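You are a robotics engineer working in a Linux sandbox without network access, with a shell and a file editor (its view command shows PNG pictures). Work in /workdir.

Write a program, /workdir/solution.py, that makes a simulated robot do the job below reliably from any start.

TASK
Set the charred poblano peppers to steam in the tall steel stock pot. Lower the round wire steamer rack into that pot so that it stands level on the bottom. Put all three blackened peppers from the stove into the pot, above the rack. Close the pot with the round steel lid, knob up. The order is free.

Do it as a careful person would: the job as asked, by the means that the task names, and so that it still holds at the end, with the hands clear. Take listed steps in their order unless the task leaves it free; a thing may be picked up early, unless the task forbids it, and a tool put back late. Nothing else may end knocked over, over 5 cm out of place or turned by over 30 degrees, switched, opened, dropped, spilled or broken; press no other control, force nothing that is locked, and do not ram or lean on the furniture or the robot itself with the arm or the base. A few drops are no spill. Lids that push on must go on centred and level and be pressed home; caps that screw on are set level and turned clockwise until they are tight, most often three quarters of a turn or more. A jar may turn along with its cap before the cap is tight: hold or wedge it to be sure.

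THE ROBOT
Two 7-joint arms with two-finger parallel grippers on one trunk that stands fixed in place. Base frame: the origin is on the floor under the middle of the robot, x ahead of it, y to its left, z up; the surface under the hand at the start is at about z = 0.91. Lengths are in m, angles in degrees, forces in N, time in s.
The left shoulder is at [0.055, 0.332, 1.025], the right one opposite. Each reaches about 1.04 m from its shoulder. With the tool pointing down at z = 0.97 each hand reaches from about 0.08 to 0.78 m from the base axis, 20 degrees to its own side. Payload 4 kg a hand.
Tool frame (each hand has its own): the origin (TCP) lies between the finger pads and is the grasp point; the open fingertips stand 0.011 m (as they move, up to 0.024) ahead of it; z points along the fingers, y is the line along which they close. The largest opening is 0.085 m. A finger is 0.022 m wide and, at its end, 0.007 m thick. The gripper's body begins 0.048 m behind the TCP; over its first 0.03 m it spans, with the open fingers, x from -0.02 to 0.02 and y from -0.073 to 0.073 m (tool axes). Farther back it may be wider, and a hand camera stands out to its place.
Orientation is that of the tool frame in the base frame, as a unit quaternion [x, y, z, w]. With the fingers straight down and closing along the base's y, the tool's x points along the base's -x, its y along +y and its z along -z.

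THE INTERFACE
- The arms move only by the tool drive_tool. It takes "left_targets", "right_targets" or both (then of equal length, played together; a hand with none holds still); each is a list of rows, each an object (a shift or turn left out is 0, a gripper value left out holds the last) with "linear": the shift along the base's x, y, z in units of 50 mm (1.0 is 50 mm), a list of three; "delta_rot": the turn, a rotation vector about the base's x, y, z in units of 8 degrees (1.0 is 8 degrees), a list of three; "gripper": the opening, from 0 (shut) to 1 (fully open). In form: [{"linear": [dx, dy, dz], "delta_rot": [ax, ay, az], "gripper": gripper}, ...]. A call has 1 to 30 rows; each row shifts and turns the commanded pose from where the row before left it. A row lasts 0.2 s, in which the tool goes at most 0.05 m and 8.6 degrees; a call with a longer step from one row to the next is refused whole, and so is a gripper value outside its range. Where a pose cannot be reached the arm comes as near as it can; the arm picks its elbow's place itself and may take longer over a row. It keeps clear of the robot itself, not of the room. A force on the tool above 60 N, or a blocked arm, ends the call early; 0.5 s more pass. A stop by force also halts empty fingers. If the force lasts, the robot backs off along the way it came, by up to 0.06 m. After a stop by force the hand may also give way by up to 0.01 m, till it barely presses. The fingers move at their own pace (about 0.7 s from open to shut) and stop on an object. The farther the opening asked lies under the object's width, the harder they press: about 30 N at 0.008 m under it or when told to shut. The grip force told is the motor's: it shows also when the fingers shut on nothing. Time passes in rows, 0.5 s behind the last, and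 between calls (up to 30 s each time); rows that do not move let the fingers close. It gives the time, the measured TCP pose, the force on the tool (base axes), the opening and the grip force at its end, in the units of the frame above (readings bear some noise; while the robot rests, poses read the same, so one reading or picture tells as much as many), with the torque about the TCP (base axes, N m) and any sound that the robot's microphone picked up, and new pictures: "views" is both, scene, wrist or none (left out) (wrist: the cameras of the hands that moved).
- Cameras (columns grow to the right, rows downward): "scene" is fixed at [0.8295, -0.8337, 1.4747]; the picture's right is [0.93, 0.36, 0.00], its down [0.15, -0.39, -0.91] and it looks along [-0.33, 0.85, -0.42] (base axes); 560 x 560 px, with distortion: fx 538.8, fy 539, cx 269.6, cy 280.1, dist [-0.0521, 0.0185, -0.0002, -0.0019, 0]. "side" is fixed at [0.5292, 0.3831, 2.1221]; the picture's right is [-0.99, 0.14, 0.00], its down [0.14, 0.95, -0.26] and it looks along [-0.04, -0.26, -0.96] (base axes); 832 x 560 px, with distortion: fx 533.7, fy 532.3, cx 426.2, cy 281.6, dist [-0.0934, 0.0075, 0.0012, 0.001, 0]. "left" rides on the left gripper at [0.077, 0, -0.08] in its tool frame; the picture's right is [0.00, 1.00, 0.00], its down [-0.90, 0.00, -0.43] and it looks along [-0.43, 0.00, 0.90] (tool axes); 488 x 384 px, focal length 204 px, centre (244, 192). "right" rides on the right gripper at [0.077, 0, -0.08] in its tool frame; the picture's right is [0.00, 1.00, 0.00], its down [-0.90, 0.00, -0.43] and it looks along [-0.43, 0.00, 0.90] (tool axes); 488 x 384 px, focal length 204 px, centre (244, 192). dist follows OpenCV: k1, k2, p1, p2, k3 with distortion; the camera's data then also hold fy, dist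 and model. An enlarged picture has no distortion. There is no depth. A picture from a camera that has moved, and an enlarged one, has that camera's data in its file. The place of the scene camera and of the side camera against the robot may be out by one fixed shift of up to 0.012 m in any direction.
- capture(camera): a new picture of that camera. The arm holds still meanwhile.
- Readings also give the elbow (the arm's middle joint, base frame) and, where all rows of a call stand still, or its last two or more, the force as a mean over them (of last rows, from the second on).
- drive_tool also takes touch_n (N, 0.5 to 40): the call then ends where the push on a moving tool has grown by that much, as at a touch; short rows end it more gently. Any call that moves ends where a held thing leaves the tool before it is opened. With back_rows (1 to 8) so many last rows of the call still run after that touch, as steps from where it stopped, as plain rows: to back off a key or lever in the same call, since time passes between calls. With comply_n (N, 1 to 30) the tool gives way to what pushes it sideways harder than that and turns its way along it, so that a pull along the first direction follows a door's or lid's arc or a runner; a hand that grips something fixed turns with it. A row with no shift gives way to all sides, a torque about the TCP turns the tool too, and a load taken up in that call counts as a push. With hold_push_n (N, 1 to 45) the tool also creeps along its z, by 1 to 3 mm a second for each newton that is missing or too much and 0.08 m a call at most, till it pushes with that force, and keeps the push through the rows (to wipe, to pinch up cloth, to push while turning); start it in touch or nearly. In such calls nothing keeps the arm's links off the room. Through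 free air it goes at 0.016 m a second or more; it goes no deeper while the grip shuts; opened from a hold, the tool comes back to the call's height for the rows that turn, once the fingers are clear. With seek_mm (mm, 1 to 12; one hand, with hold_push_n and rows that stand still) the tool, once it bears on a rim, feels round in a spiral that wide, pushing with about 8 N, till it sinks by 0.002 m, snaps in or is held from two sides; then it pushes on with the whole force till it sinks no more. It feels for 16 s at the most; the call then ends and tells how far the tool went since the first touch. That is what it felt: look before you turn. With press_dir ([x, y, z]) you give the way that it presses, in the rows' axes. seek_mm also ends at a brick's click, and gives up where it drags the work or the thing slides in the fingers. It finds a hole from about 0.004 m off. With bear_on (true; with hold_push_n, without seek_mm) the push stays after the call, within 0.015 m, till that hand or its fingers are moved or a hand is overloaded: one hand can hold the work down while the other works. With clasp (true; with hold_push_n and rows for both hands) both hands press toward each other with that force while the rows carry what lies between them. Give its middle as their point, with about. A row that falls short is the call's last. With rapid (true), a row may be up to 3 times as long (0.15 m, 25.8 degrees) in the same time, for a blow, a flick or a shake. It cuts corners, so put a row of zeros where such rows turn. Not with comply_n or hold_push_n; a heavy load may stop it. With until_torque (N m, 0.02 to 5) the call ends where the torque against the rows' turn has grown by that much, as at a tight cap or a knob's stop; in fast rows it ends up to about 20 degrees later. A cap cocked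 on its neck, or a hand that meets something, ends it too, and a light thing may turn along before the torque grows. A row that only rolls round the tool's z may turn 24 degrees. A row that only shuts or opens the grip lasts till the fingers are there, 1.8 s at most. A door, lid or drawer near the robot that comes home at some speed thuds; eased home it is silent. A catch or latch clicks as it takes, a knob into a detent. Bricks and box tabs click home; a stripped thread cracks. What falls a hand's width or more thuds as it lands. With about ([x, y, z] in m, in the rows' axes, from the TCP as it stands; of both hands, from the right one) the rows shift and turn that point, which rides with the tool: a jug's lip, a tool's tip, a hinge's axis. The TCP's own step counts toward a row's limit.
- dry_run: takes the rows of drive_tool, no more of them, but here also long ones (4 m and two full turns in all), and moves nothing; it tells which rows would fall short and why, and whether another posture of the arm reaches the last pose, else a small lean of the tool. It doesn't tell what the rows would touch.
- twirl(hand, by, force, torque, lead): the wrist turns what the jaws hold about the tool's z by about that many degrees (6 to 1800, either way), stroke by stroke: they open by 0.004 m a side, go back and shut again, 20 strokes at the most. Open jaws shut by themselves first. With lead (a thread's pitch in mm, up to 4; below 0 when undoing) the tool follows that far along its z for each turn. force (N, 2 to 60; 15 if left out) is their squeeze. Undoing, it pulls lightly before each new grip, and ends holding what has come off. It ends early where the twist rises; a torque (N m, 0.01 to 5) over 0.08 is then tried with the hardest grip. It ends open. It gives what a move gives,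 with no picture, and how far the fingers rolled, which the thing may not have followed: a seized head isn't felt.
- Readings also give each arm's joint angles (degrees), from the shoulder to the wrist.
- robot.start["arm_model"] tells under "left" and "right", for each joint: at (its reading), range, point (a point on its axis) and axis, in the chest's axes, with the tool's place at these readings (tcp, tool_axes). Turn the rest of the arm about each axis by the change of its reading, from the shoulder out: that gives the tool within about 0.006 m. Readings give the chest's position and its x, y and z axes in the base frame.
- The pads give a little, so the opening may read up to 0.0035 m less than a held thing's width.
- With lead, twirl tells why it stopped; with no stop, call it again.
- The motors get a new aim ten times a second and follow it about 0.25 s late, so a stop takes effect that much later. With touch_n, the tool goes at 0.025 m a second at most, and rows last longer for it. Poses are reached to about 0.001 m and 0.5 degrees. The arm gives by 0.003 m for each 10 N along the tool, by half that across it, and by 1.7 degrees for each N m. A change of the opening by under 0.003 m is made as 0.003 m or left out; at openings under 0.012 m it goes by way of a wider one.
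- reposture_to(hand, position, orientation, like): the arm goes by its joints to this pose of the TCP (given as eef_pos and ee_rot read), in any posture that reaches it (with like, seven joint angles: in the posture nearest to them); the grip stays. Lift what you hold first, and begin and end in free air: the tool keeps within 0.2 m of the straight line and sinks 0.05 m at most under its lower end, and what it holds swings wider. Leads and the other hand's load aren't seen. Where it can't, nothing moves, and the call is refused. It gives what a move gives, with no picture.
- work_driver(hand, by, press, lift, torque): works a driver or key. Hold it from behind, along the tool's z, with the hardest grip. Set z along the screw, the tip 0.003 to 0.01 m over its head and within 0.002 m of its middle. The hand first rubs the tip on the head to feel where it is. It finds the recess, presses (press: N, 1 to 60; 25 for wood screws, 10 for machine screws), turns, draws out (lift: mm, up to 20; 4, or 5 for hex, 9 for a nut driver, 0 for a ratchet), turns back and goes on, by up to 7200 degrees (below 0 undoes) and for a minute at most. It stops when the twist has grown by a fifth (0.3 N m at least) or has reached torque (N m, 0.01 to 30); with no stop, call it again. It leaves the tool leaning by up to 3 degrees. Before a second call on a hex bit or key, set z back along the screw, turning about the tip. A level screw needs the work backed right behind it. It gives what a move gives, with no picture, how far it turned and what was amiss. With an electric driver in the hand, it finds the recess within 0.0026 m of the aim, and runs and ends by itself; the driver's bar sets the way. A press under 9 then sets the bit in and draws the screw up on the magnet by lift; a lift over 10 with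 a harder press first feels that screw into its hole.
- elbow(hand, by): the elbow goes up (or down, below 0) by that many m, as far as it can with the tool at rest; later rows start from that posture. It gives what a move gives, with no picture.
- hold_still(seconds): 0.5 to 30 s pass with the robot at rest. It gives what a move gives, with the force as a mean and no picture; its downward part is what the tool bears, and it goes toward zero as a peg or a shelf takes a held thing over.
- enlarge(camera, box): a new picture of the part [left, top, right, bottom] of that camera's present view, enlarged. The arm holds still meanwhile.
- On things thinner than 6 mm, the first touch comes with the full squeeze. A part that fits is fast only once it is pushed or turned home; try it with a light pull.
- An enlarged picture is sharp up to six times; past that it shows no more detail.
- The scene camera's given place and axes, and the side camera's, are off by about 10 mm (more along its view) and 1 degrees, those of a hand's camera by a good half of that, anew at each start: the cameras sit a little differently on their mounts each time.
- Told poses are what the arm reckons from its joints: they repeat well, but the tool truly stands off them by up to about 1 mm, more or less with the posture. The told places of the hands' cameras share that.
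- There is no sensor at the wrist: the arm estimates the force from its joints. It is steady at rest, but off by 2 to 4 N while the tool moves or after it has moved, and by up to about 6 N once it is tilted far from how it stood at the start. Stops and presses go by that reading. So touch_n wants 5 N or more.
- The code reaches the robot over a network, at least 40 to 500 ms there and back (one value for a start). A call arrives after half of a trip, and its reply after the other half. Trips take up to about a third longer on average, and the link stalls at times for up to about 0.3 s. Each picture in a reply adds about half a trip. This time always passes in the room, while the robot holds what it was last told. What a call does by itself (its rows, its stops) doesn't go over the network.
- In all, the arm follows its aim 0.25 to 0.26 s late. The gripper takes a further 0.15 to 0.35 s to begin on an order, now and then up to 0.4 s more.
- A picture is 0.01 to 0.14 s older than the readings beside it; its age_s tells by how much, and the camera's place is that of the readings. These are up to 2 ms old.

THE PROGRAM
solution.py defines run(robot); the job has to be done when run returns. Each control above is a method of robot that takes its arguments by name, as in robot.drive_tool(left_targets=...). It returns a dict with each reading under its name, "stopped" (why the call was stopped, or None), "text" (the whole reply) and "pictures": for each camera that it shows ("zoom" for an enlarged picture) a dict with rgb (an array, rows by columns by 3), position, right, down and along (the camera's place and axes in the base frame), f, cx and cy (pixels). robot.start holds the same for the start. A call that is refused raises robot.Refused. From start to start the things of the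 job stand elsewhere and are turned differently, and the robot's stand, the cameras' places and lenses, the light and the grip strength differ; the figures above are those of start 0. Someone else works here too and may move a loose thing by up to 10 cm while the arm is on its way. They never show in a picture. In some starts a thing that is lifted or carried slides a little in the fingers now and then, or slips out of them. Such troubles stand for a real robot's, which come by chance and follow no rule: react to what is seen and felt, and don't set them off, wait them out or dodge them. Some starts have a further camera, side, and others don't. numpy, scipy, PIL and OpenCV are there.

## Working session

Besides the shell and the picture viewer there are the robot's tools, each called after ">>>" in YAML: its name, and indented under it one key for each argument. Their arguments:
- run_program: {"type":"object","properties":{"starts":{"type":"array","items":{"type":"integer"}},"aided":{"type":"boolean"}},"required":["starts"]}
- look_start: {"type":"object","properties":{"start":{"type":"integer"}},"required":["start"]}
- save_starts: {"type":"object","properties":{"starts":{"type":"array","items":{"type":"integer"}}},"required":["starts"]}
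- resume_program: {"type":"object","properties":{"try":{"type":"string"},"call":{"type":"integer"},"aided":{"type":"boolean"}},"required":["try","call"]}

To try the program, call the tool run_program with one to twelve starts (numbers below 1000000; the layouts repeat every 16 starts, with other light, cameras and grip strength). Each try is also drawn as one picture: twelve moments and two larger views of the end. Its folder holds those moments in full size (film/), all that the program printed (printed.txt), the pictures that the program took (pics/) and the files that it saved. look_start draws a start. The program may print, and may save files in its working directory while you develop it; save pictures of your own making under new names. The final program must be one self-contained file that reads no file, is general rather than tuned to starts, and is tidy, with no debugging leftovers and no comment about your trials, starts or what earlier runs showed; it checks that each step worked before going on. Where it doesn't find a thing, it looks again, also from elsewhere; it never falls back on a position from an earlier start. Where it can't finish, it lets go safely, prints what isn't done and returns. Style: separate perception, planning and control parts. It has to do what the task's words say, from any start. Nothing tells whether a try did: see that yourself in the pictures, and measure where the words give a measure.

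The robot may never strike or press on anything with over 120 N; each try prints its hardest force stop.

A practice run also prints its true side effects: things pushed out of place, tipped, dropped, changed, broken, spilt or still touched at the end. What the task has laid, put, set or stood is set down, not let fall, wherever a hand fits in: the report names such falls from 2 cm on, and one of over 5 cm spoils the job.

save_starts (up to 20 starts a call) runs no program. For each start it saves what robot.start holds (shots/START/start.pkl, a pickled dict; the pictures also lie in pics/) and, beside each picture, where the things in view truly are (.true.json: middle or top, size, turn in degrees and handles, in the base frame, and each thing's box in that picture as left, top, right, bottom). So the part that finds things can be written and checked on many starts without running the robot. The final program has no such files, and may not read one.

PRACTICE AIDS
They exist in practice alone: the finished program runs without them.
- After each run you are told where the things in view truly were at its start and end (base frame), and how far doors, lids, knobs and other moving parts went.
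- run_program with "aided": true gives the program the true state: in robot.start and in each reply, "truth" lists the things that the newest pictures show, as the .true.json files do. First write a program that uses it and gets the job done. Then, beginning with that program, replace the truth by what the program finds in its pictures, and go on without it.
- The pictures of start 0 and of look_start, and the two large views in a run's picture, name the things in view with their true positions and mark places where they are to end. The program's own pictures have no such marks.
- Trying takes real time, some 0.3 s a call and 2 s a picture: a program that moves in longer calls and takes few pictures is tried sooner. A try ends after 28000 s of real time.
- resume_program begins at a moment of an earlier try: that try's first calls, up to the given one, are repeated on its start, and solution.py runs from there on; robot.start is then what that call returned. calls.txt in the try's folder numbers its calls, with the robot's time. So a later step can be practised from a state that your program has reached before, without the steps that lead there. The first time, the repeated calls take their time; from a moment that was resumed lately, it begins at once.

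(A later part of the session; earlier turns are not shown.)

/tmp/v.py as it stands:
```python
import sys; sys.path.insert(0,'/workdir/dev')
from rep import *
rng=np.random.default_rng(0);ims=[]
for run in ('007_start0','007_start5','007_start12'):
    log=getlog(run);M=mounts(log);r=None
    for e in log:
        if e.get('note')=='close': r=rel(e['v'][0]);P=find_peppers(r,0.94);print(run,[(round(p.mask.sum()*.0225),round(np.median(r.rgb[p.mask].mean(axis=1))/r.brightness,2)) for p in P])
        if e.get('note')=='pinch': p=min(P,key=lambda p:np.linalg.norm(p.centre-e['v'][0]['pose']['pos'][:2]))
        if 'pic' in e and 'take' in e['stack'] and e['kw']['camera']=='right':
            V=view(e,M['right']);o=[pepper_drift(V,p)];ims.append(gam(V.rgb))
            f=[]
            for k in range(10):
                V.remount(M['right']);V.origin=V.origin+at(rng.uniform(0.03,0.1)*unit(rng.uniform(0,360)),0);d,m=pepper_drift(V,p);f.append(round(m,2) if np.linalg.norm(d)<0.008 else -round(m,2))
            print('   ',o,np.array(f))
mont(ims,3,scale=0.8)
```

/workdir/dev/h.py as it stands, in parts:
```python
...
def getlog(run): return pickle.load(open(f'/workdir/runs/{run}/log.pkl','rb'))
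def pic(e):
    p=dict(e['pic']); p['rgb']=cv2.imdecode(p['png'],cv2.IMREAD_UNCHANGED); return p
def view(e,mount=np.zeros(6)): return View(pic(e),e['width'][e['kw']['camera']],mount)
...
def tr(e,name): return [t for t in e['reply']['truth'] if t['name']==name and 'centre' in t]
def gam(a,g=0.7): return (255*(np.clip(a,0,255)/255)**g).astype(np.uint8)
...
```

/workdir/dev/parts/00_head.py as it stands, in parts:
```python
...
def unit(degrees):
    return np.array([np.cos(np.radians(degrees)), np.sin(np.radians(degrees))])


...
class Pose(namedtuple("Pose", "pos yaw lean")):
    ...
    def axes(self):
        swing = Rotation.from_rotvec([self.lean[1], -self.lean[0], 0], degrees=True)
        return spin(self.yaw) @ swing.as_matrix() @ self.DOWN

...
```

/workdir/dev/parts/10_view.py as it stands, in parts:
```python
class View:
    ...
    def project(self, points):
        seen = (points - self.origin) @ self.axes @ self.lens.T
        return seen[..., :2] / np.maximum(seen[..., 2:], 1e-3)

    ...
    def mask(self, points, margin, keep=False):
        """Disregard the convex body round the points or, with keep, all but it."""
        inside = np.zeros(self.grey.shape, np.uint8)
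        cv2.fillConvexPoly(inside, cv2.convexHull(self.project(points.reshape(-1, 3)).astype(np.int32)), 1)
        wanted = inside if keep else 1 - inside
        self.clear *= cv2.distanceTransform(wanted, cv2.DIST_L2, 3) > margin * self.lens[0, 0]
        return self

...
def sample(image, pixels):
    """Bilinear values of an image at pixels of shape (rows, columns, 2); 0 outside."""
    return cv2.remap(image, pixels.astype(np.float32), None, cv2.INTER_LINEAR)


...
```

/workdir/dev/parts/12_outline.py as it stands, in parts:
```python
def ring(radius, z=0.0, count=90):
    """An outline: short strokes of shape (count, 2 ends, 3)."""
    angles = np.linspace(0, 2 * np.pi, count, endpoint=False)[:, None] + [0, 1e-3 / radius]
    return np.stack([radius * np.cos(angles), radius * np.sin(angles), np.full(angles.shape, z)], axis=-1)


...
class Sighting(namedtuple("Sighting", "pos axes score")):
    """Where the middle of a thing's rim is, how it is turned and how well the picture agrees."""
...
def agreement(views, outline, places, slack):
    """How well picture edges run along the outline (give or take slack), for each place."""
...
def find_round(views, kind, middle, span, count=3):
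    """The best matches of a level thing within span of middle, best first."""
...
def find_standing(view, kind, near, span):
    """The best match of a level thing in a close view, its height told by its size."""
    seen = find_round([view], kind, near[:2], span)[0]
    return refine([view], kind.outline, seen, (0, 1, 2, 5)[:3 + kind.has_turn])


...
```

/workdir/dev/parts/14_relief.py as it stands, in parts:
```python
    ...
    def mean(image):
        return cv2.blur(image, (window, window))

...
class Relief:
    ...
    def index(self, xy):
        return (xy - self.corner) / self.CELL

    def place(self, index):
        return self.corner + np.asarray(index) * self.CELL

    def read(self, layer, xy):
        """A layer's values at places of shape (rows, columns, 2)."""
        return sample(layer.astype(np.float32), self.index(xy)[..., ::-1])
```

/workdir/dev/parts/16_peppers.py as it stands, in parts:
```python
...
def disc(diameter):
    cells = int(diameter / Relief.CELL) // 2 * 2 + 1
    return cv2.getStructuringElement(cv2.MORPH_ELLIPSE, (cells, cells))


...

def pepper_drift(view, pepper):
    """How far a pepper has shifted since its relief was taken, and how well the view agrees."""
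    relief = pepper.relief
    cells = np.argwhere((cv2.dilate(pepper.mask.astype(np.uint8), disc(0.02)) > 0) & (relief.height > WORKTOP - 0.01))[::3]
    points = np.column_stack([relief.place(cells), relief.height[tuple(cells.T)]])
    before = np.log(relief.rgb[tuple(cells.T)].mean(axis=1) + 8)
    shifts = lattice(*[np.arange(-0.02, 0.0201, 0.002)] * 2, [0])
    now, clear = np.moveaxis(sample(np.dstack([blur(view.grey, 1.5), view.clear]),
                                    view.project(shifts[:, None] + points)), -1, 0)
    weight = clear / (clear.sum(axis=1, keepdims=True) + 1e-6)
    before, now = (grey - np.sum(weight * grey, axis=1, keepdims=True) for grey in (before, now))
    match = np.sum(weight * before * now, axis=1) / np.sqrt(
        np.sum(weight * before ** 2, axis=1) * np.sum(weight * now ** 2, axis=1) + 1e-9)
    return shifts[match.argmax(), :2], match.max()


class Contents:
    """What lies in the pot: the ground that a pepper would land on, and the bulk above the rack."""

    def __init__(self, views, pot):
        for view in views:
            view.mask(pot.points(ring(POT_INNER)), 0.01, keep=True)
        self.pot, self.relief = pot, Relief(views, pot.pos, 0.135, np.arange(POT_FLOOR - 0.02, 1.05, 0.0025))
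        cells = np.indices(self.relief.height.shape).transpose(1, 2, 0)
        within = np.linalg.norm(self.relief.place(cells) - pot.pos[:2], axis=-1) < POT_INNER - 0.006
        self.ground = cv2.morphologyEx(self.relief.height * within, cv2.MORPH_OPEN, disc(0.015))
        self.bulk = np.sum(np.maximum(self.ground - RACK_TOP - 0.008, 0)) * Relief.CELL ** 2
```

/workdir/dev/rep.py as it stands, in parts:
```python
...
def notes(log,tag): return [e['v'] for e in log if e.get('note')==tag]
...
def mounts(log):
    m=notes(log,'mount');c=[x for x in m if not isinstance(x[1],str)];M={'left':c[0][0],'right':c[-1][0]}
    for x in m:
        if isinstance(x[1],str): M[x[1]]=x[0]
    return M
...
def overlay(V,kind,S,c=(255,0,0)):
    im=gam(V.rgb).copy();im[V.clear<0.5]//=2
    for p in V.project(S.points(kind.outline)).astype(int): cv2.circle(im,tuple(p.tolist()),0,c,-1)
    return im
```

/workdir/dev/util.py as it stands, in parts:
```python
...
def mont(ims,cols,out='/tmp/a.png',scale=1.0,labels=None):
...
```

View /tmp/a.png

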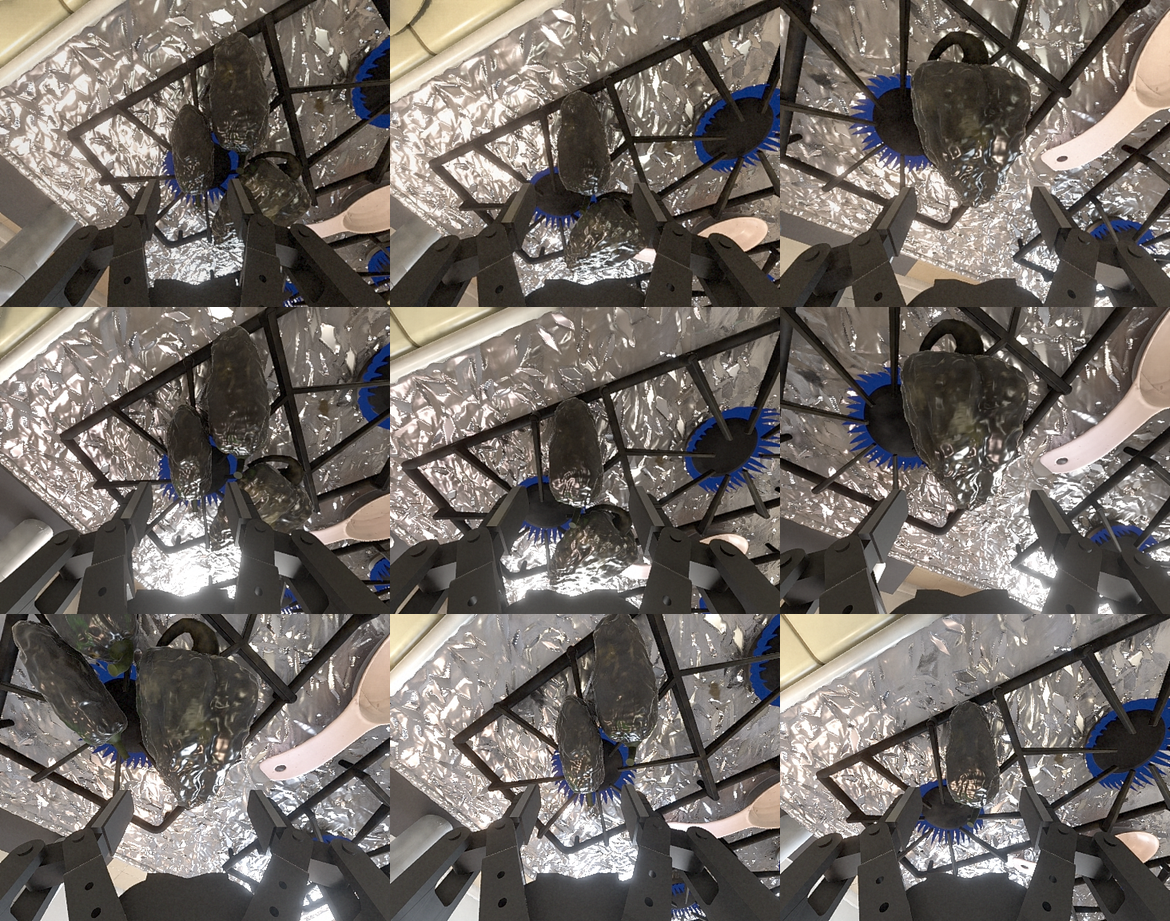

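```bash
cd /workdir/dev; python - <<'E'
p='parts/16_peppers.py';s=open(p).read()
a=s.index("def pepper_drift");b=s.index("class Contents")
s=s[:a]+'''def dark_share(view, pepper):
    """How much of the place where a pepper was found is dark in a new view."""
    cells = np.argwhere(cv2.erode(pepper.mask.astype(np.uint8), disc(0.008)))
    points = np.column_stack([pepper.relief.place(cells), pepper.relief.height[tuple(cells.T)]])
    light = view.rgb.mean(axis=2)
    dark = (light < 0.75 * np.median(light[view.clear > 0])) * view.clear
    return sample(dark, view.project(points[None])).sum() / max(sample(view.clear, view.project(points[None])).sum(), 1)


'''+s[b:]
open(p,'w').write(s)
p='/tmp/v.py';s=open(p).read()
s=s.replace("o=[pepper_drift(V,p)]","o=round(dark_share(V,p),2)").replace("d,m=pepper_drift(V,p);f.append(round(m,2) if np.linalg.norm(d)<0.008 else -round(m,2))","f.append(round(dark_share(V,p),2))")
open(p,'w').write(s)
E
python /tmp/v.py | grep -v 007
```

```text
    0.91 [0.71 0.47 0.28 0.3  0.27 0.33 0.35 0.36 0.65 0.94]
    0.96 [0.95 0.42 0.44 0.24 0.41 0.42 0.72 0.85 0.19 0.34]
    0.78 [0.23 0.24 0.47 0.74 0.65 0.11 0.15 0.28 0.48 0.4 ]
    0.77 [0.19 0.92 0.79 0.21 0.18 0.37 0.16 0.77 0.35 0.6 ]
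    0.82 [0.34 0.27 0.49 0.28 0.73 0.26 0.66 0.26 0.6  0.12]
    0.7 [0.2  0.4  0.67 0.49 0.67 0.27 0.25 0.61 0.13 0.15]
    0.62 [0.38 0.73 0.23 0.04 0.33 0.68 0.73 0.36 0.84 0.13]
    0.8 [0.94 0.19 0.17 0.53 0.25 0.89 0.9  0.67 0.32 0.37]
    0.85 [0.26 0.45 0.24 0.4  0.42 0.56 0.64 0.14 0.36 0.1 ]
```

```bash
cd /workdir/dev; sed -i 's/light < 0.75 \* np.median(light\[view.clear > 0\])/light < 0.7 * np.percentile(light[view.clear > 0], 70)/' parts/16_peppers.py; python /tmp/v.py | grep -v 007
```

```text
    0.96 [0.85 0.55 0.4  0.41 0.32 0.37 0.38 0.47 0.88 0.98]
    0.98 [0.97 0.69 0.77 0.3  0.68 0.77 0.82 0.91 0.29 0.8 ]
    0.86 [0.3  0.32 0.52 0.81 0.71 0.17 0.19 0.33 0.55 0.46]
    0.84 [0.34 0.95 0.87 0.34 0.24 0.45 0.28 0.88 0.44 0.82]
    0.86 [0.61 0.39 0.62 0.32 0.82 0.31 0.75 0.3  0.68 0.16]
    0.81 [0.26 0.49 0.79 0.58 0.77 0.34 0.32 0.74 0.18 0.21]
    0.84 [0.46 0.79 0.35 0.08 0.47 0.79 0.81 0.46 0.94 0.25]
    0.86 [0.96 0.25 0.23 0.59 0.29 0.92 0.93 0.72 0.35 0.4 ]
    0.88 [0.39 0.48 0.26 0.45 0.56 0.59 0.66 0.17 0.39 0.13]
```

```bash
cd /workdir/dev; cat > /tmp/v.py <<'E'
import sys; sys.path.insert(0,'/workdir/dev')
from rep import *
ims=[]
for run in ('007_start0','007_start5','007_start12'):
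    log=getlog(run);M=mounts(log)
    E=[e for e in log if 'pic' in e and 'put_lid' in e['stack'] and e['kw']['camera']=='right']
    T=np.array(tr(E[0],'tamale pot')[0]['centre'])
    lid=Sighting(**notes(log,'in hand')[-1][0])
    V=view(E[0],M['right']);g=find_round([V],POT,T[:2],0.02)[0];print(run,'free',(g.pos-T)[:2],g.score)
    V=view(E[1],M['right']).mask(lid.points(LID.outline),0.015);S=Sighting(at(T,RIM_Z),np.eye(3),0)
    ims+=[overlay(V,POT,S),gam(pic(E[-1])['rgb'])]
    print('  at truth',agreement([V],POT.outline,S.pos[None],0.0015),'moved',[round(find_round([V],POT,T[:2]+d*unit(a),0.006,1)[0].score,2) for d in(0.03,0.08) for a in range(0,360,60)])
    E=[e for e in log if 'pic' in e and 'put_lid' in e['stack'] and e['kw']['camera']=='left']
    V=view(E[-1],M['left']);S=Sighting(**notes(log,'lid on pot')[0][1]);ims.append(overlay(V,LID,S))
    K=ring(KNOB_RADIUS,KNOB_RISE,30)
    print('  knob',agreement([V],K@S.axes.T,S.pos[None],0.001),'rim',agreement([V],LID_RIM@S.axes.T,S.pos[None],0.001))
    for e in [e for e in log if 'pic' in e and 'inspect' in e['stack']][:1]+[e for e in log if 'pic' in e and 'inspect' in e['stack'] and 'scan_pot' in e['stack']][-1:]:
        V=view(e,M[e['kw']['camera']]);S=find_standing(V,LID._replace(z=1.105),T,0.03)
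        print('  no lid: knob',agreement([V],K@S.axes.T,S.pos[None],0.001),S.score,'rack',find_round([V],RACK._replace(z=0.954),T[:2],0.015)[0].score)
mont(ims,3)
E
python /tmp/v.py
```

```text
007_start0 free [-0.0039 -0.0041] 0.36358132985424163
  at truth [0.1871] moved [np.float64(0.12), np.float64(0.12), np.float64(0.09), np.float64(0.06), np.float64(0.11), np.float64(0.09), np.float64(0.12), np.float64(0.0), np.float64(0.02), np.float64(0.06), np.float64(0.05), np.float64(0.1)]
  knob [0.5644] rim [0.5474]
  no lid: knob [-0.0827] 0.28338132024378854 rack 0.35731609905888245
  no lid: knob [0.1297] 0.2961744953919624 rack 0.39795288104401844
007_start5 free [0.0009 0.0018] 0.34439856534470065
  at truth [0.1837] moved [np.float64(0.27), np.float64(0.27), np.float64(0.27), np.float64(0.22), np.float64(0.13), np.float64(0.13), np.float64(0.05), np.float64(0.0), np.float64(0.1), np.float64(0.12), np.float64(0.01), np.float64(0.09)]
  knob [0.5625] rim [0.5618]
  no lid: knob [-0.062] 0.2925721625139831 rack 0.3729574113132914
  no lid: knob [-0.0051] 0.3654396071674535 rack 0.4397941935770971
007_start12 free [-0.0067 -0.002 ] 0.3609510993442361
  at truth [0.2182] moved [np.float64(0.28), np.float64(0.28), np.float64(0.28), np.float64(0.14), np.float64(0.28), np.float64(0.28), np.float64(0.0), np.float64(0.0), np.float64(0.08), np.float64(0.11), np.float64(0.03), np.float64(-0.01)]
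  knob [0.5629] rim [0.4631]
  no lid: knob [0.0018] 0.32397580548039134 rack 0.398765285780123
  no lid: knob [0.1836] 0.2824599440785586 rack 0.40687013864623345
```

View /tmp/a.png

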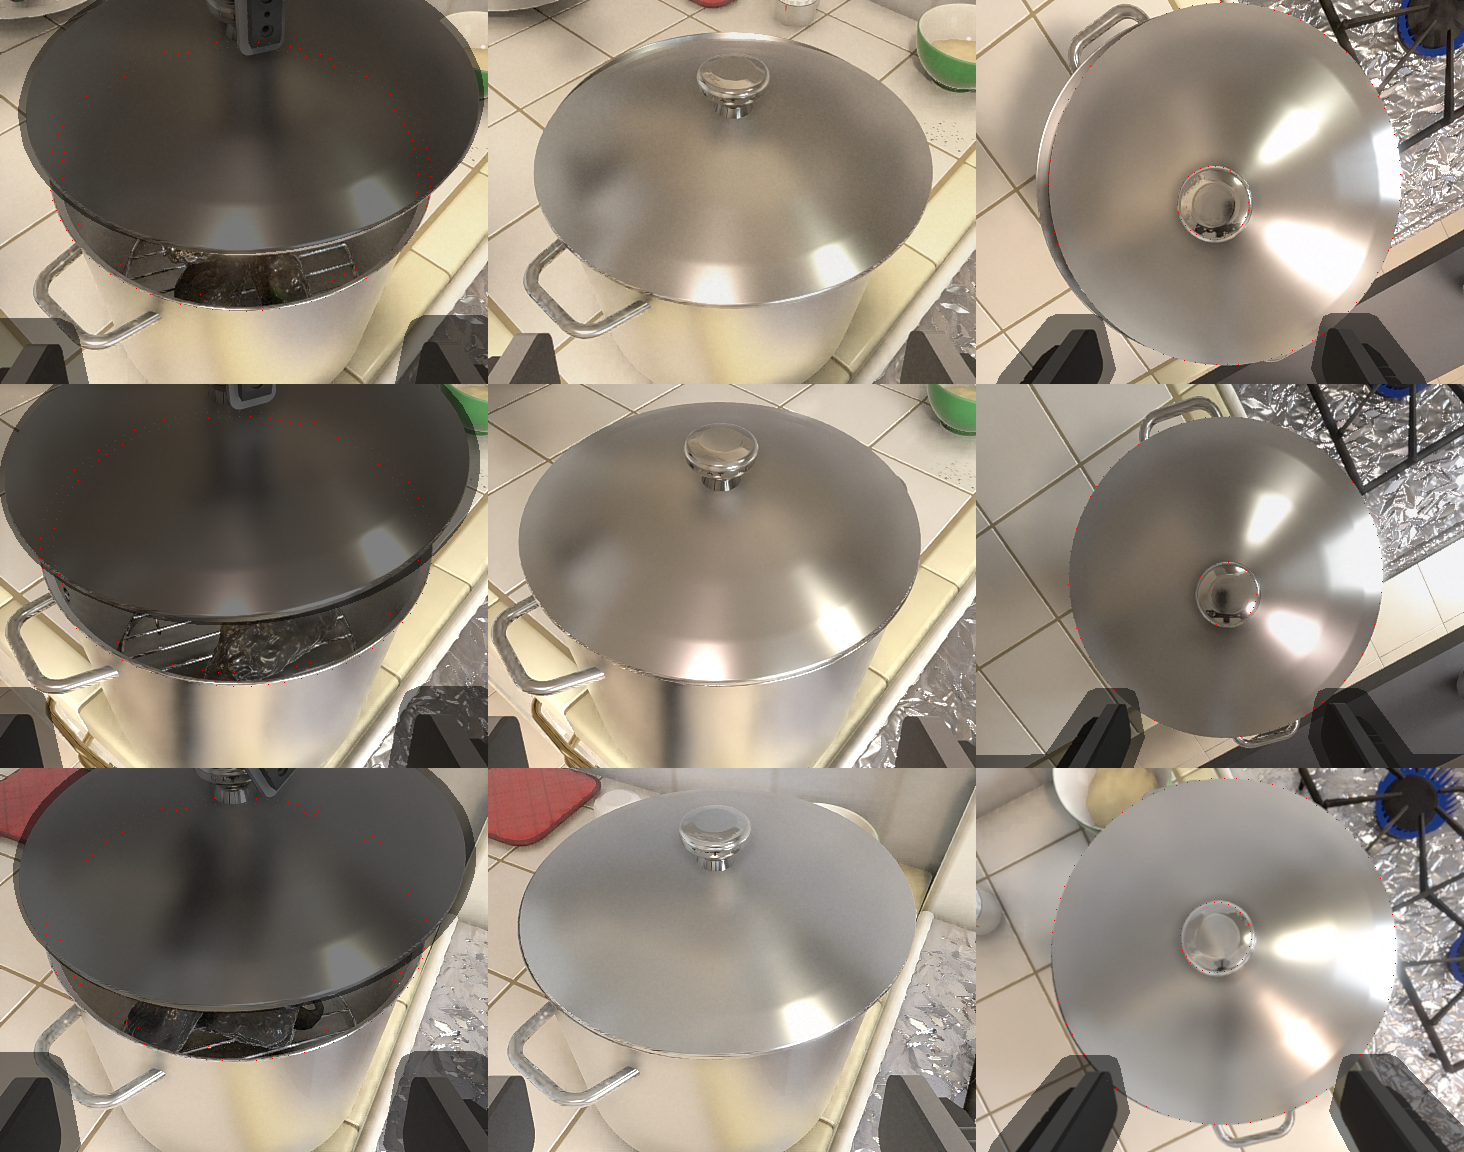

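```bash
cd /workdir/dev; ls; wc -l parts/*; cat parts/00_head.py parts/10_view.py parts/12_outline.py
```

```text
build.sh
collect.py
h.py
lib0.py
lib1.py
mounts.pkl
parts
rec.py
reliefs.pkl
rep.py
t1.py
t10.py
t2.py
t3.py
t4.py
t5.py
t6.py
t7.py
t8.py
t9.py
util.py
   99 parts/00_head.py
  138 parts/10_view.py
  107 parts/12_outline.py
   59 parts/14_relief.py
   75 parts/16_peppers.py
   62 parts/20_reach.py
   42 parts/21_hand.py
   44 parts/22_grasp.py
   94 parts/24_plans.py
  121 parts/30_arm.py
  219 parts/40_job.py
 1060 total
"""Steam three charred peppers: rack into the stock pot, peppers on it, lid on top."""
from collections import namedtuple

import cv2
import numpy as np
from scipy import ndimage, optimize
from scipy.spatial.transform import Rotation

FULL_OPENING = 0.085
CAMERA_PLACE = np.array([0.077, 0.0, -0.08])    # hand camera, tool frame
CAMERA_PITCH = 25.4                             # its angle to the fingers
CAMERA_AXES = np.array([[0, -0.903, -0.4296], [1, 0, 0], [0, -0.4296, 0.903]])  # columns: right, down, along
PICTURE_SIZE = np.array([488, 384])
FOCAL = 203.9
WORKTOP = 0.912
TRAVEL_Z, CLEAR_Z = 1.20, 1.14
TOUCH = 6.0
RIM_Z, POT_INNER, POT_OUTER = WORKTOP + 0.19, 0.1135, 0.1212
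RACK_RADIUS, RACK_HEIGHT, ROD_PITCH = 0.102, 0.037, 0.021
RACK_OPENING = 0.051
POT_FLOOR, POT_HANDLES = WORKTOP + 0.005, 0.156
RACK_TOP = POT_FLOOR + RACK_HEIGHT + 0.001
LID_RADIUS, KNOB_RADIUS, KNOB_RISE = 0.1225, 0.0195, 0.044


class Trouble(Exception):
    """An attempt at a step has gone wrong."""


def unit(degrees):
    return np.array([np.cos(np.radians(degrees)), np.sin(np.radians(degrees))])


def bearing(vector):
    return np.degrees(np.arctan2(vector[1], vector[0]))


def wrap(degrees, period=360.0):
    return (degrees + period / 2) % period - period / 2


def spin(degrees):
    return Rotation.from_euler("z", degrees, degrees=True).as_matrix()


def at(xy, z):
    return np.array([xy[0], xy[1], z], float)


def lattice(*coordinates):
    return np.stack(np.meshgrid(*coordinates), axis=-1).reshape(-1, len(coordinates))


class Pose(namedtuple("Pose", "pos yaw lean")):
    """Tool pose. yaw is the bearing of the tool's x (the camera's side). lean swings the
    fingers from straight down toward that bearing and toward its left, in degrees."""
    DOWN = np.diag([1.0, -1.0, -1.0])

    def __new__(cls, pos, yaw, lean=(0.0, 0.0)):
        return super().__new__(cls, np.array(pos, float), float(yaw), np.array(lean, float))

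    @classmethod
    def from_axes(cls, pos, axes, near_yaw):
        z = axes[:, 2]
        tilt = np.arccos(np.clip(-z[2], -1, 1)) * z[:2] / max(np.hypot(*z[:2]), 1e-9)
        upright = Rotation.from_rotvec([-tilt[1], tilt[0], 0]).as_matrix() @ axes
        yaw = near_yaw + wrap(bearing(upright[:, 0]) - near_yaw)
        return cls(pos, yaw, spin(-yaw)[:2, :2] @ np.degrees(tilt))

    @property
    def axes(self):
        swing = Rotation.from_rotvec([self.lean[1], -self.lean[0], 0], degrees=True)
        return spin(self.yaw) @ swing.as_matrix() @ self.DOWN

    def to(self, pos):
        return Pose(pos, self.yaw, self.lean)

    def at_height(self, z):
        return self.to(at(self.pos, z))

    def toward(self, other, share):
        return Pose(*(a + share * (b - a) for a, b in zip(self, other)))

    def carry(self, points):
        """Points of the tool frame in the base frame."""
        return points @ self.axes.T + self.pos

    def local(self, points):
        """Points of the base frame in the tool frame."""
        return (points - self.pos) @ self.axes

    def backed_off(self, distance):
        return self.to(self.pos - distance * self.axes[:, 2])


def fingertip_lead(opening):
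    """How far the fingertips stand ahead of the TCP; the fingers swing on 57 mm links."""
    return np.sqrt(0.057 ** 2 - (opening / 2 - 0.0055) ** 2) - 0.0324


class View:
    """A hand camera's picture. mount is the camera's error on its bracket: a shift and a
    rotation vector in its own axes."""

    def __init__(self, picture, opening, mount):
        self.picture = picture
        self.rgb = picture["rgb"].astype(np.float32)
        self.grey = np.log(self.rgb.mean(axis=2) + 8)
        self.lens = np.array([[picture["f"], 0, picture["cx"] - 0.5],
                              [0, picture["f"], picture["cy"] - 0.5], [0, 0, 1]])
        self.remount(mount)
        self.clear = np.ones_like(self.grey)
        self._mask_fingers(opening)
        self._edges = {}

    def remount(self, mount):
        told = np.array([self.picture[name] for name in ("right", "down", "along")]).T
        self.origin = self.picture["position"] + told @ mount[:3]
        self.axes = told @ Rotation.from_rotvec(mount[3:]).as_matrix()
        self.tool_axes = told @ CAMERA_AXES.T
        self.tool_pos = self.picture["position"] - self.tool_axes @ CAMERA_PLACE

    def project(self, points):
        seen = (points - self.origin) @ self.axes @ self.lens.T
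        return seen[..., :2] / np.maximum(seen[..., 2:], 1e-3)

    def rays(self, pixels):
        return np.insert(pixels, 2, 1, axis=-1) @ np.linalg.inv(self.lens).T @ self.axes.T

    def to_level(self, z):
        """Homography from the picture to (x, y) on the level plane at z."""
        x, y, height = self.origin - [0, 0, z]
        return np.linalg.inv(self.lens @ self.axes.T @ [[1, 0, -x], [0, 1, -y], [0, 0, -height]])

    def mask(self, points, margin, keep=False):
        """Disregard the convex body round the points or, with keep, all but it."""
        inside = np.zeros(self.grey.shape, np.uint8)
        cv2.fillConvexPoly(inside, cv2.convexHull(self.project(points.reshape(-1, 3)).astype(np.int32)), 1)
        wanted = inside if keep else 1 - inside
        self.clear *= cv2.distanceTransform(wanted, cv2.DIST_L2, 3) > margin * self.lens[0, 0]
        return self

    def _mask_fingers(self, opening):
        half, tip = opening / 2, fingertip_lead(opening)
        blocks = [((-0.03, 0.03), (-0.04, 0.04), (-0.06, -0.055))]
        for side in (-1, 1):
            blocks += [((-0.011, 0.011), (side * half, side * (half + 0.014)), (tip - 0.04, tip)),
                       ((-0.02, 0.02), (side * (half - 0.002), side * 0.075), (-0.065, tip - 0.043))]
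        for block in blocks:
            self.mask(lattice(*block) @ self.tool_axes.T + self.tool_pos, 0.035)

    def edges(self, spread):
        """Per pixel: the doubled-angle direction of edges, spread over some pixels, and clear."""
        level = round(2 * np.log2(max(spread, 0.5)))
        if level not in self._edges:
            gy, gx = np.gradient(blur(self.grey, 0.8))
            field = np.dstack([gx ** 2 - gy ** 2, 2 * gx * gy]) / (gx ** 2 + gy ** 2 + 0.03 ** 2)[..., None]
            self._edges[level] = np.dstack([blur(field, 2 ** (level / 2)), self.clear])
        return self._edges[level]

    def texture(self, fine=0.8, coarse=2.5):
        """The picture's detail, evened out for brightness and contrast."""
        detail = blur(self.grey, fine) - blur(self.grey, coarse)
        return detail / np.sqrt(blur(detail ** 2, coarse) + 1e-4)


def blur(image, sigma):
    return cv2.GaussianBlur(image, (0, 0), sigma)


def sample(image, pixels):
    """Bilinear values of an image at pixels of shape (rows, columns, 2); 0 outside."""
    return cv2.remap(image, pixels.astype(np.float32), None, cv2.INTER_LINEAR)


def warp(image, homography, shape):
    """The image resampled to shape; homography leads from the result to the image."""
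    return cv2.warpPerspective(image, homography, shape[::-1], flags=cv2.INTER_LINEAR | cv2.WARP_INVERSE_MAP)


def track_corners(views):
    """Corners of the first view and where they are in the others (NaN where lost)."""
    def trackable(view):
        detail = blur(view.grey, 0.7) - blur(view.grey, 6)
        return np.clip(128 + 60 * detail / np.sqrt(blur(detail ** 2, 8) + 1e-3), 0, 255).astype(np.uint8)

    first, base = views[0], trackable(views[0])
    room = cv2.erode(first.clear, np.ones((15, 15)), borderValue=0).astype(np.uint8)
    corners = cv2.goodFeaturesToTrack(base, 500, 0.03, 8, mask=room, blockSize=7)
    tracks = []
    for view in views[1:]:
        homography = np.linalg.inv(view.to_level(WORKTOP)) @ first.to_level(WORKTOP)
        other = warp(trackable(view), homography, base.shape)
        there, found, _ = cv2.calcOpticalFlowPyrLK(base, other, corners, None, winSize=(15, 15), maxLevel=2)
        back, _, _ = cv2.calcOpticalFlowPyrLK(other, base, there, None, winSize=(15, 15), maxLevel=2)
        pixels = cv2.perspectiveTransform(there, homography)
        seen = sample(cv2.erode(view.clear, np.ones((15, 15)), borderValue=0), pixels)[:, 0] > 0.99
        good = seen & (found[:, 0] > 0) & (np.linalg.norm(back - corners, axis=2)[:, 0] < 0.5)
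        tracks.append(np.where(good[:, None], pixels[:, 0], np.nan))
    tracks = np.array(tracks)
    keep = np.isfinite(tracks[..., 0]).sum(axis=0) >= 3
    return corners[keep, 0].astype(float), tracks[:, keep]


def calibrate(views):
    """The mount error that makes the corners tracked through the views meet in space."""
    corners, tracks = track_corners(views)
    seen = np.isfinite(tracks[..., :1])
    tracks = np.nan_to_num(tracks)
    spread = np.repeat([0.006, 0.012], 3)

    def misses(mount, nearness):
        for view in views:
            view.remount(mount)
        points = views[0].origin + views[0].rays(corners) / nearness[:, None]
        return (np.array([view.project(points) for view in views[1:]]) - tracks) * seen

    mount = np.zeros(6)
    nearness = np.full(len(corners), 1 / (views[0].origin[2] - WORKTOP))
    for scale in np.geomspace(6, 0.4, 25):
        miss = misses(mount, nearness)
        weight = 1 / (1 + np.sum(miss ** 2, axis=2, keepdims=True) / scale ** 2) ** 2 / scale ** 2
        by_mount = np.stack([(misses(mount + step, nearness) - miss) / 1e-5 for step in 1e-5 * np.eye(6)], axis=-1)
        by_depth = (misses(mount, nearness + 1e-4) - miss) / 1e-4
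        depth_depth = np.sum(weight * by_depth ** 2, axis=(0, 2)) + 1e-2
        depth_miss = np.sum(weight * by_depth * miss, axis=(0, 2))
        mixed = np.einsum("vpc,vpcm->pm", weight * by_depth, by_mount)
        normal = (np.einsum("vpcm,vpcn->mn", weight[..., None] * by_mount, by_mount)
                  - mixed.T @ (mixed / depth_depth[:, None]) + np.diag(spread ** -2))
        slope = (np.einsum("vpc,vpcm->m", weight * miss, by_mount)
                 - mixed.T @ (depth_miss / depth_depth) + mount / spread ** 2)
        step = -np.linalg.solve(normal, slope)
        mount = mount + step
        nearness = np.clip(nearness - (depth_miss + mixed @ step) / depth_depth, 0.3, 8)
    agreeing = np.sum((np.linalg.norm(misses(mount, nearness), axis=2) < 0.7) & seen[..., 0])
    return mount, agreeing


def ring(radius, z=0.0, count=90):
    """An outline: short strokes of shape (count, 2 ends, 3)."""
    angles = np.linspace(0, 2 * np.pi, count, endpoint=False)[:, None] + [0, 1e-3 / radius]
    return np.stack([radius * np.cos(angles), radius * np.sin(angles), np.full(angles.shape, z)], axis=-1)


def rods(offsets):
    """An outline of chords of the rack, running along x."""
    return np.array([[[x, y, 0], [x + 1e-3, y, 0]] for y in offsets for x in np.arange(-0.09, 0.095, 0.01)
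                     if np.hypot(x, y) < RACK_RADIUS - 0.008])


# z is the height of a thing's rim when it stands on the worktop; outlines are given from there.
Kind = namedtuple("Kind", "name z radius has_turn rim outline")
POT_RIM = np.vstack([ring(POT_OUTER), ring(POT_INNER)])
RACK_RIM, LID_RIM = ring(RACK_RADIUS, count=140), ring(LID_RADIUS)
POT = Kind("pot", RIM_Z, POT_OUTER, False, POT_RIM, POT_RIM)
RACK = Kind("rack", WORKTOP + RACK_HEIGHT, RACK_RADIUS, True, RACK_RIM,
            np.vstack([RACK_RIM, rods(ROD_PITCH * np.arange(-4, 5))]))
LID = Kind("lid", WORKTOP + 0.012, LID_RADIUS, False, LID_RIM,
           np.vstack([LID_RIM, ring(KNOB_RADIUS, KNOB_RISE, 30)]))


class Sighting(namedtuple("Sighting", "pos axes score")):
    """Where the middle of a thing's rim is, how it is turned and how well the picture agrees."""

    def held_by(self, pose):
        return Sighting(pose.local(self.pos), pose.axes.T @ self.axes, self.score)

    def carried_by(self, pose):
        return Sighting(pose.carry(self.pos), pose.axes @ self.axes, self.score)

    def points(self, outline):
        return outline[:, 0] @ self.axes.T + self.pos

    @property
    def tilt(self):
        return np.degrees(np.arccos(np.clip(self.axes[2, 2], -1, 1)))


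def agreement(views, outline, places, slack):
    """How well picture edges run along the outline (give or take slack), for each place."""
    total, weight = np.zeros(len(places)), np.zeros(len(places))
    for view in views:
        distance = view.origin[2] - places[0, 2] - outline[0, 0, 2]
        edges = view.edges(slack * view.lens[0, 0] / max(distance, 0.08))
        for first in range(0, len(places), 4000):
            part = slice(first, first + 4000)
            pixels = view.project((places[part, None, None] + outline).astype(np.float32))
            du, dv = np.moveaxis(pixels[:, :, 1] - pixels[:, :, 0], -1, 0)
            cos2, sin2, clear = np.moveaxis(sample(edges, pixels[:, :, 0]), -1, 0)
            along = (cos2 * (dv ** 2 - du ** 2) - sin2 * 2 * du * dv) / (du ** 2 + dv ** 2 + 1e-12)
            total[part] += np.sum(along * clear, axis=1)
            weight[part] += np.sum(clear, axis=1)
    return total / np.maximum(weight, 0.5 * len(outline))


def refine(views, outline, guess, free, slacks=(0.003, 0.0015, 0.0008)):
    """Climb to the best fit. free picks from x, y, z and the turns about them."""
    def moved(values):
        change = np.zeros(6)
        change[list(free)] = values
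        return guess.pos + change[:3], Rotation.from_rotvec(change[3:] * 10).as_matrix() @ guess.axes

    def misfit(values, slack):
        pos, axes = moved(values)
        return -agreement(views, outline @ axes.T, pos[None], slack)[0]

    values = np.zeros(len(free))
    for slack in slacks:
        simplex = values + slack * np.vstack([np.zeros(len(free)), np.eye(len(free))])
        best = optimize.minimize(misfit, values, (slack,), "Nelder-Mead",
                                 options={"initial_simplex": simplex, "xatol": 1e-4, "fatol": 1e-3})
        values = best.x
    return Sighting(*moved(values), -best.fun)


def find_round(views, kind, middle, span, count=3):
    """The best matches of a level thing within span of middle, best first."""
    places = lattice(*(np.arange(c - s, c + s, 0.005) for c, s in zip(middle, np.broadcast_to(span, 2))), [kind.z])
    scores = agreement(views, kind.rim[::2], places, 0.0025)
    found = []
    for _ in range(count):
        peak = places[scores.argmax()]
        scores[np.linalg.norm(places - peak, axis=1) < 0.025] = -1
        seen = refine(views, kind.rim, Sighting(peak, np.eye(3), 0), (0, 1))
        turns = [spin(yaw) for yaw in range(0, 180, 2)] if kind.has_turn else [np.eye(3)]
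        axes = max(turns, key=lambda turn: agreement(views, kind.outline @ turn.T, seen.pos[None], 0.0015)[0])
        found.append(refine(views, kind.outline, Sighting(seen.pos, axes, 0), (0, 1, 5)[:2 + kind.has_turn]))
    return sorted(found, key=lambda seen: -seen.score)


def find_standing(view, kind, near, span):
    """The best match of a level thing in a close view, its height told by its size."""
    seen = find_round([view], kind, near[:2], span)[0]
    return refine([view], kind.outline, seen, (0, 1, 2, 5)[:3 + kind.has_turn])


def find_tilted(views, kind, expected):
    """The best match near the expected sighting, at any height and tilt."""
    free = range(5 + kind.has_turn)
    shifts = np.vstack([np.zeros(3), 0.008 * np.eye(3), -0.008 * np.eye(3)])
    rough = [refine(views, kind.rim, expected._replace(pos=expected.pos + shift), range(5), (0.006, 0.003))
             for shift in shifts]
    starts = [expected, max(rough, key=lambda seen: seen.score)]
    return max((refine(views, kind.outline, start, free) for start in starts), key=lambda seen: seen.score)
```

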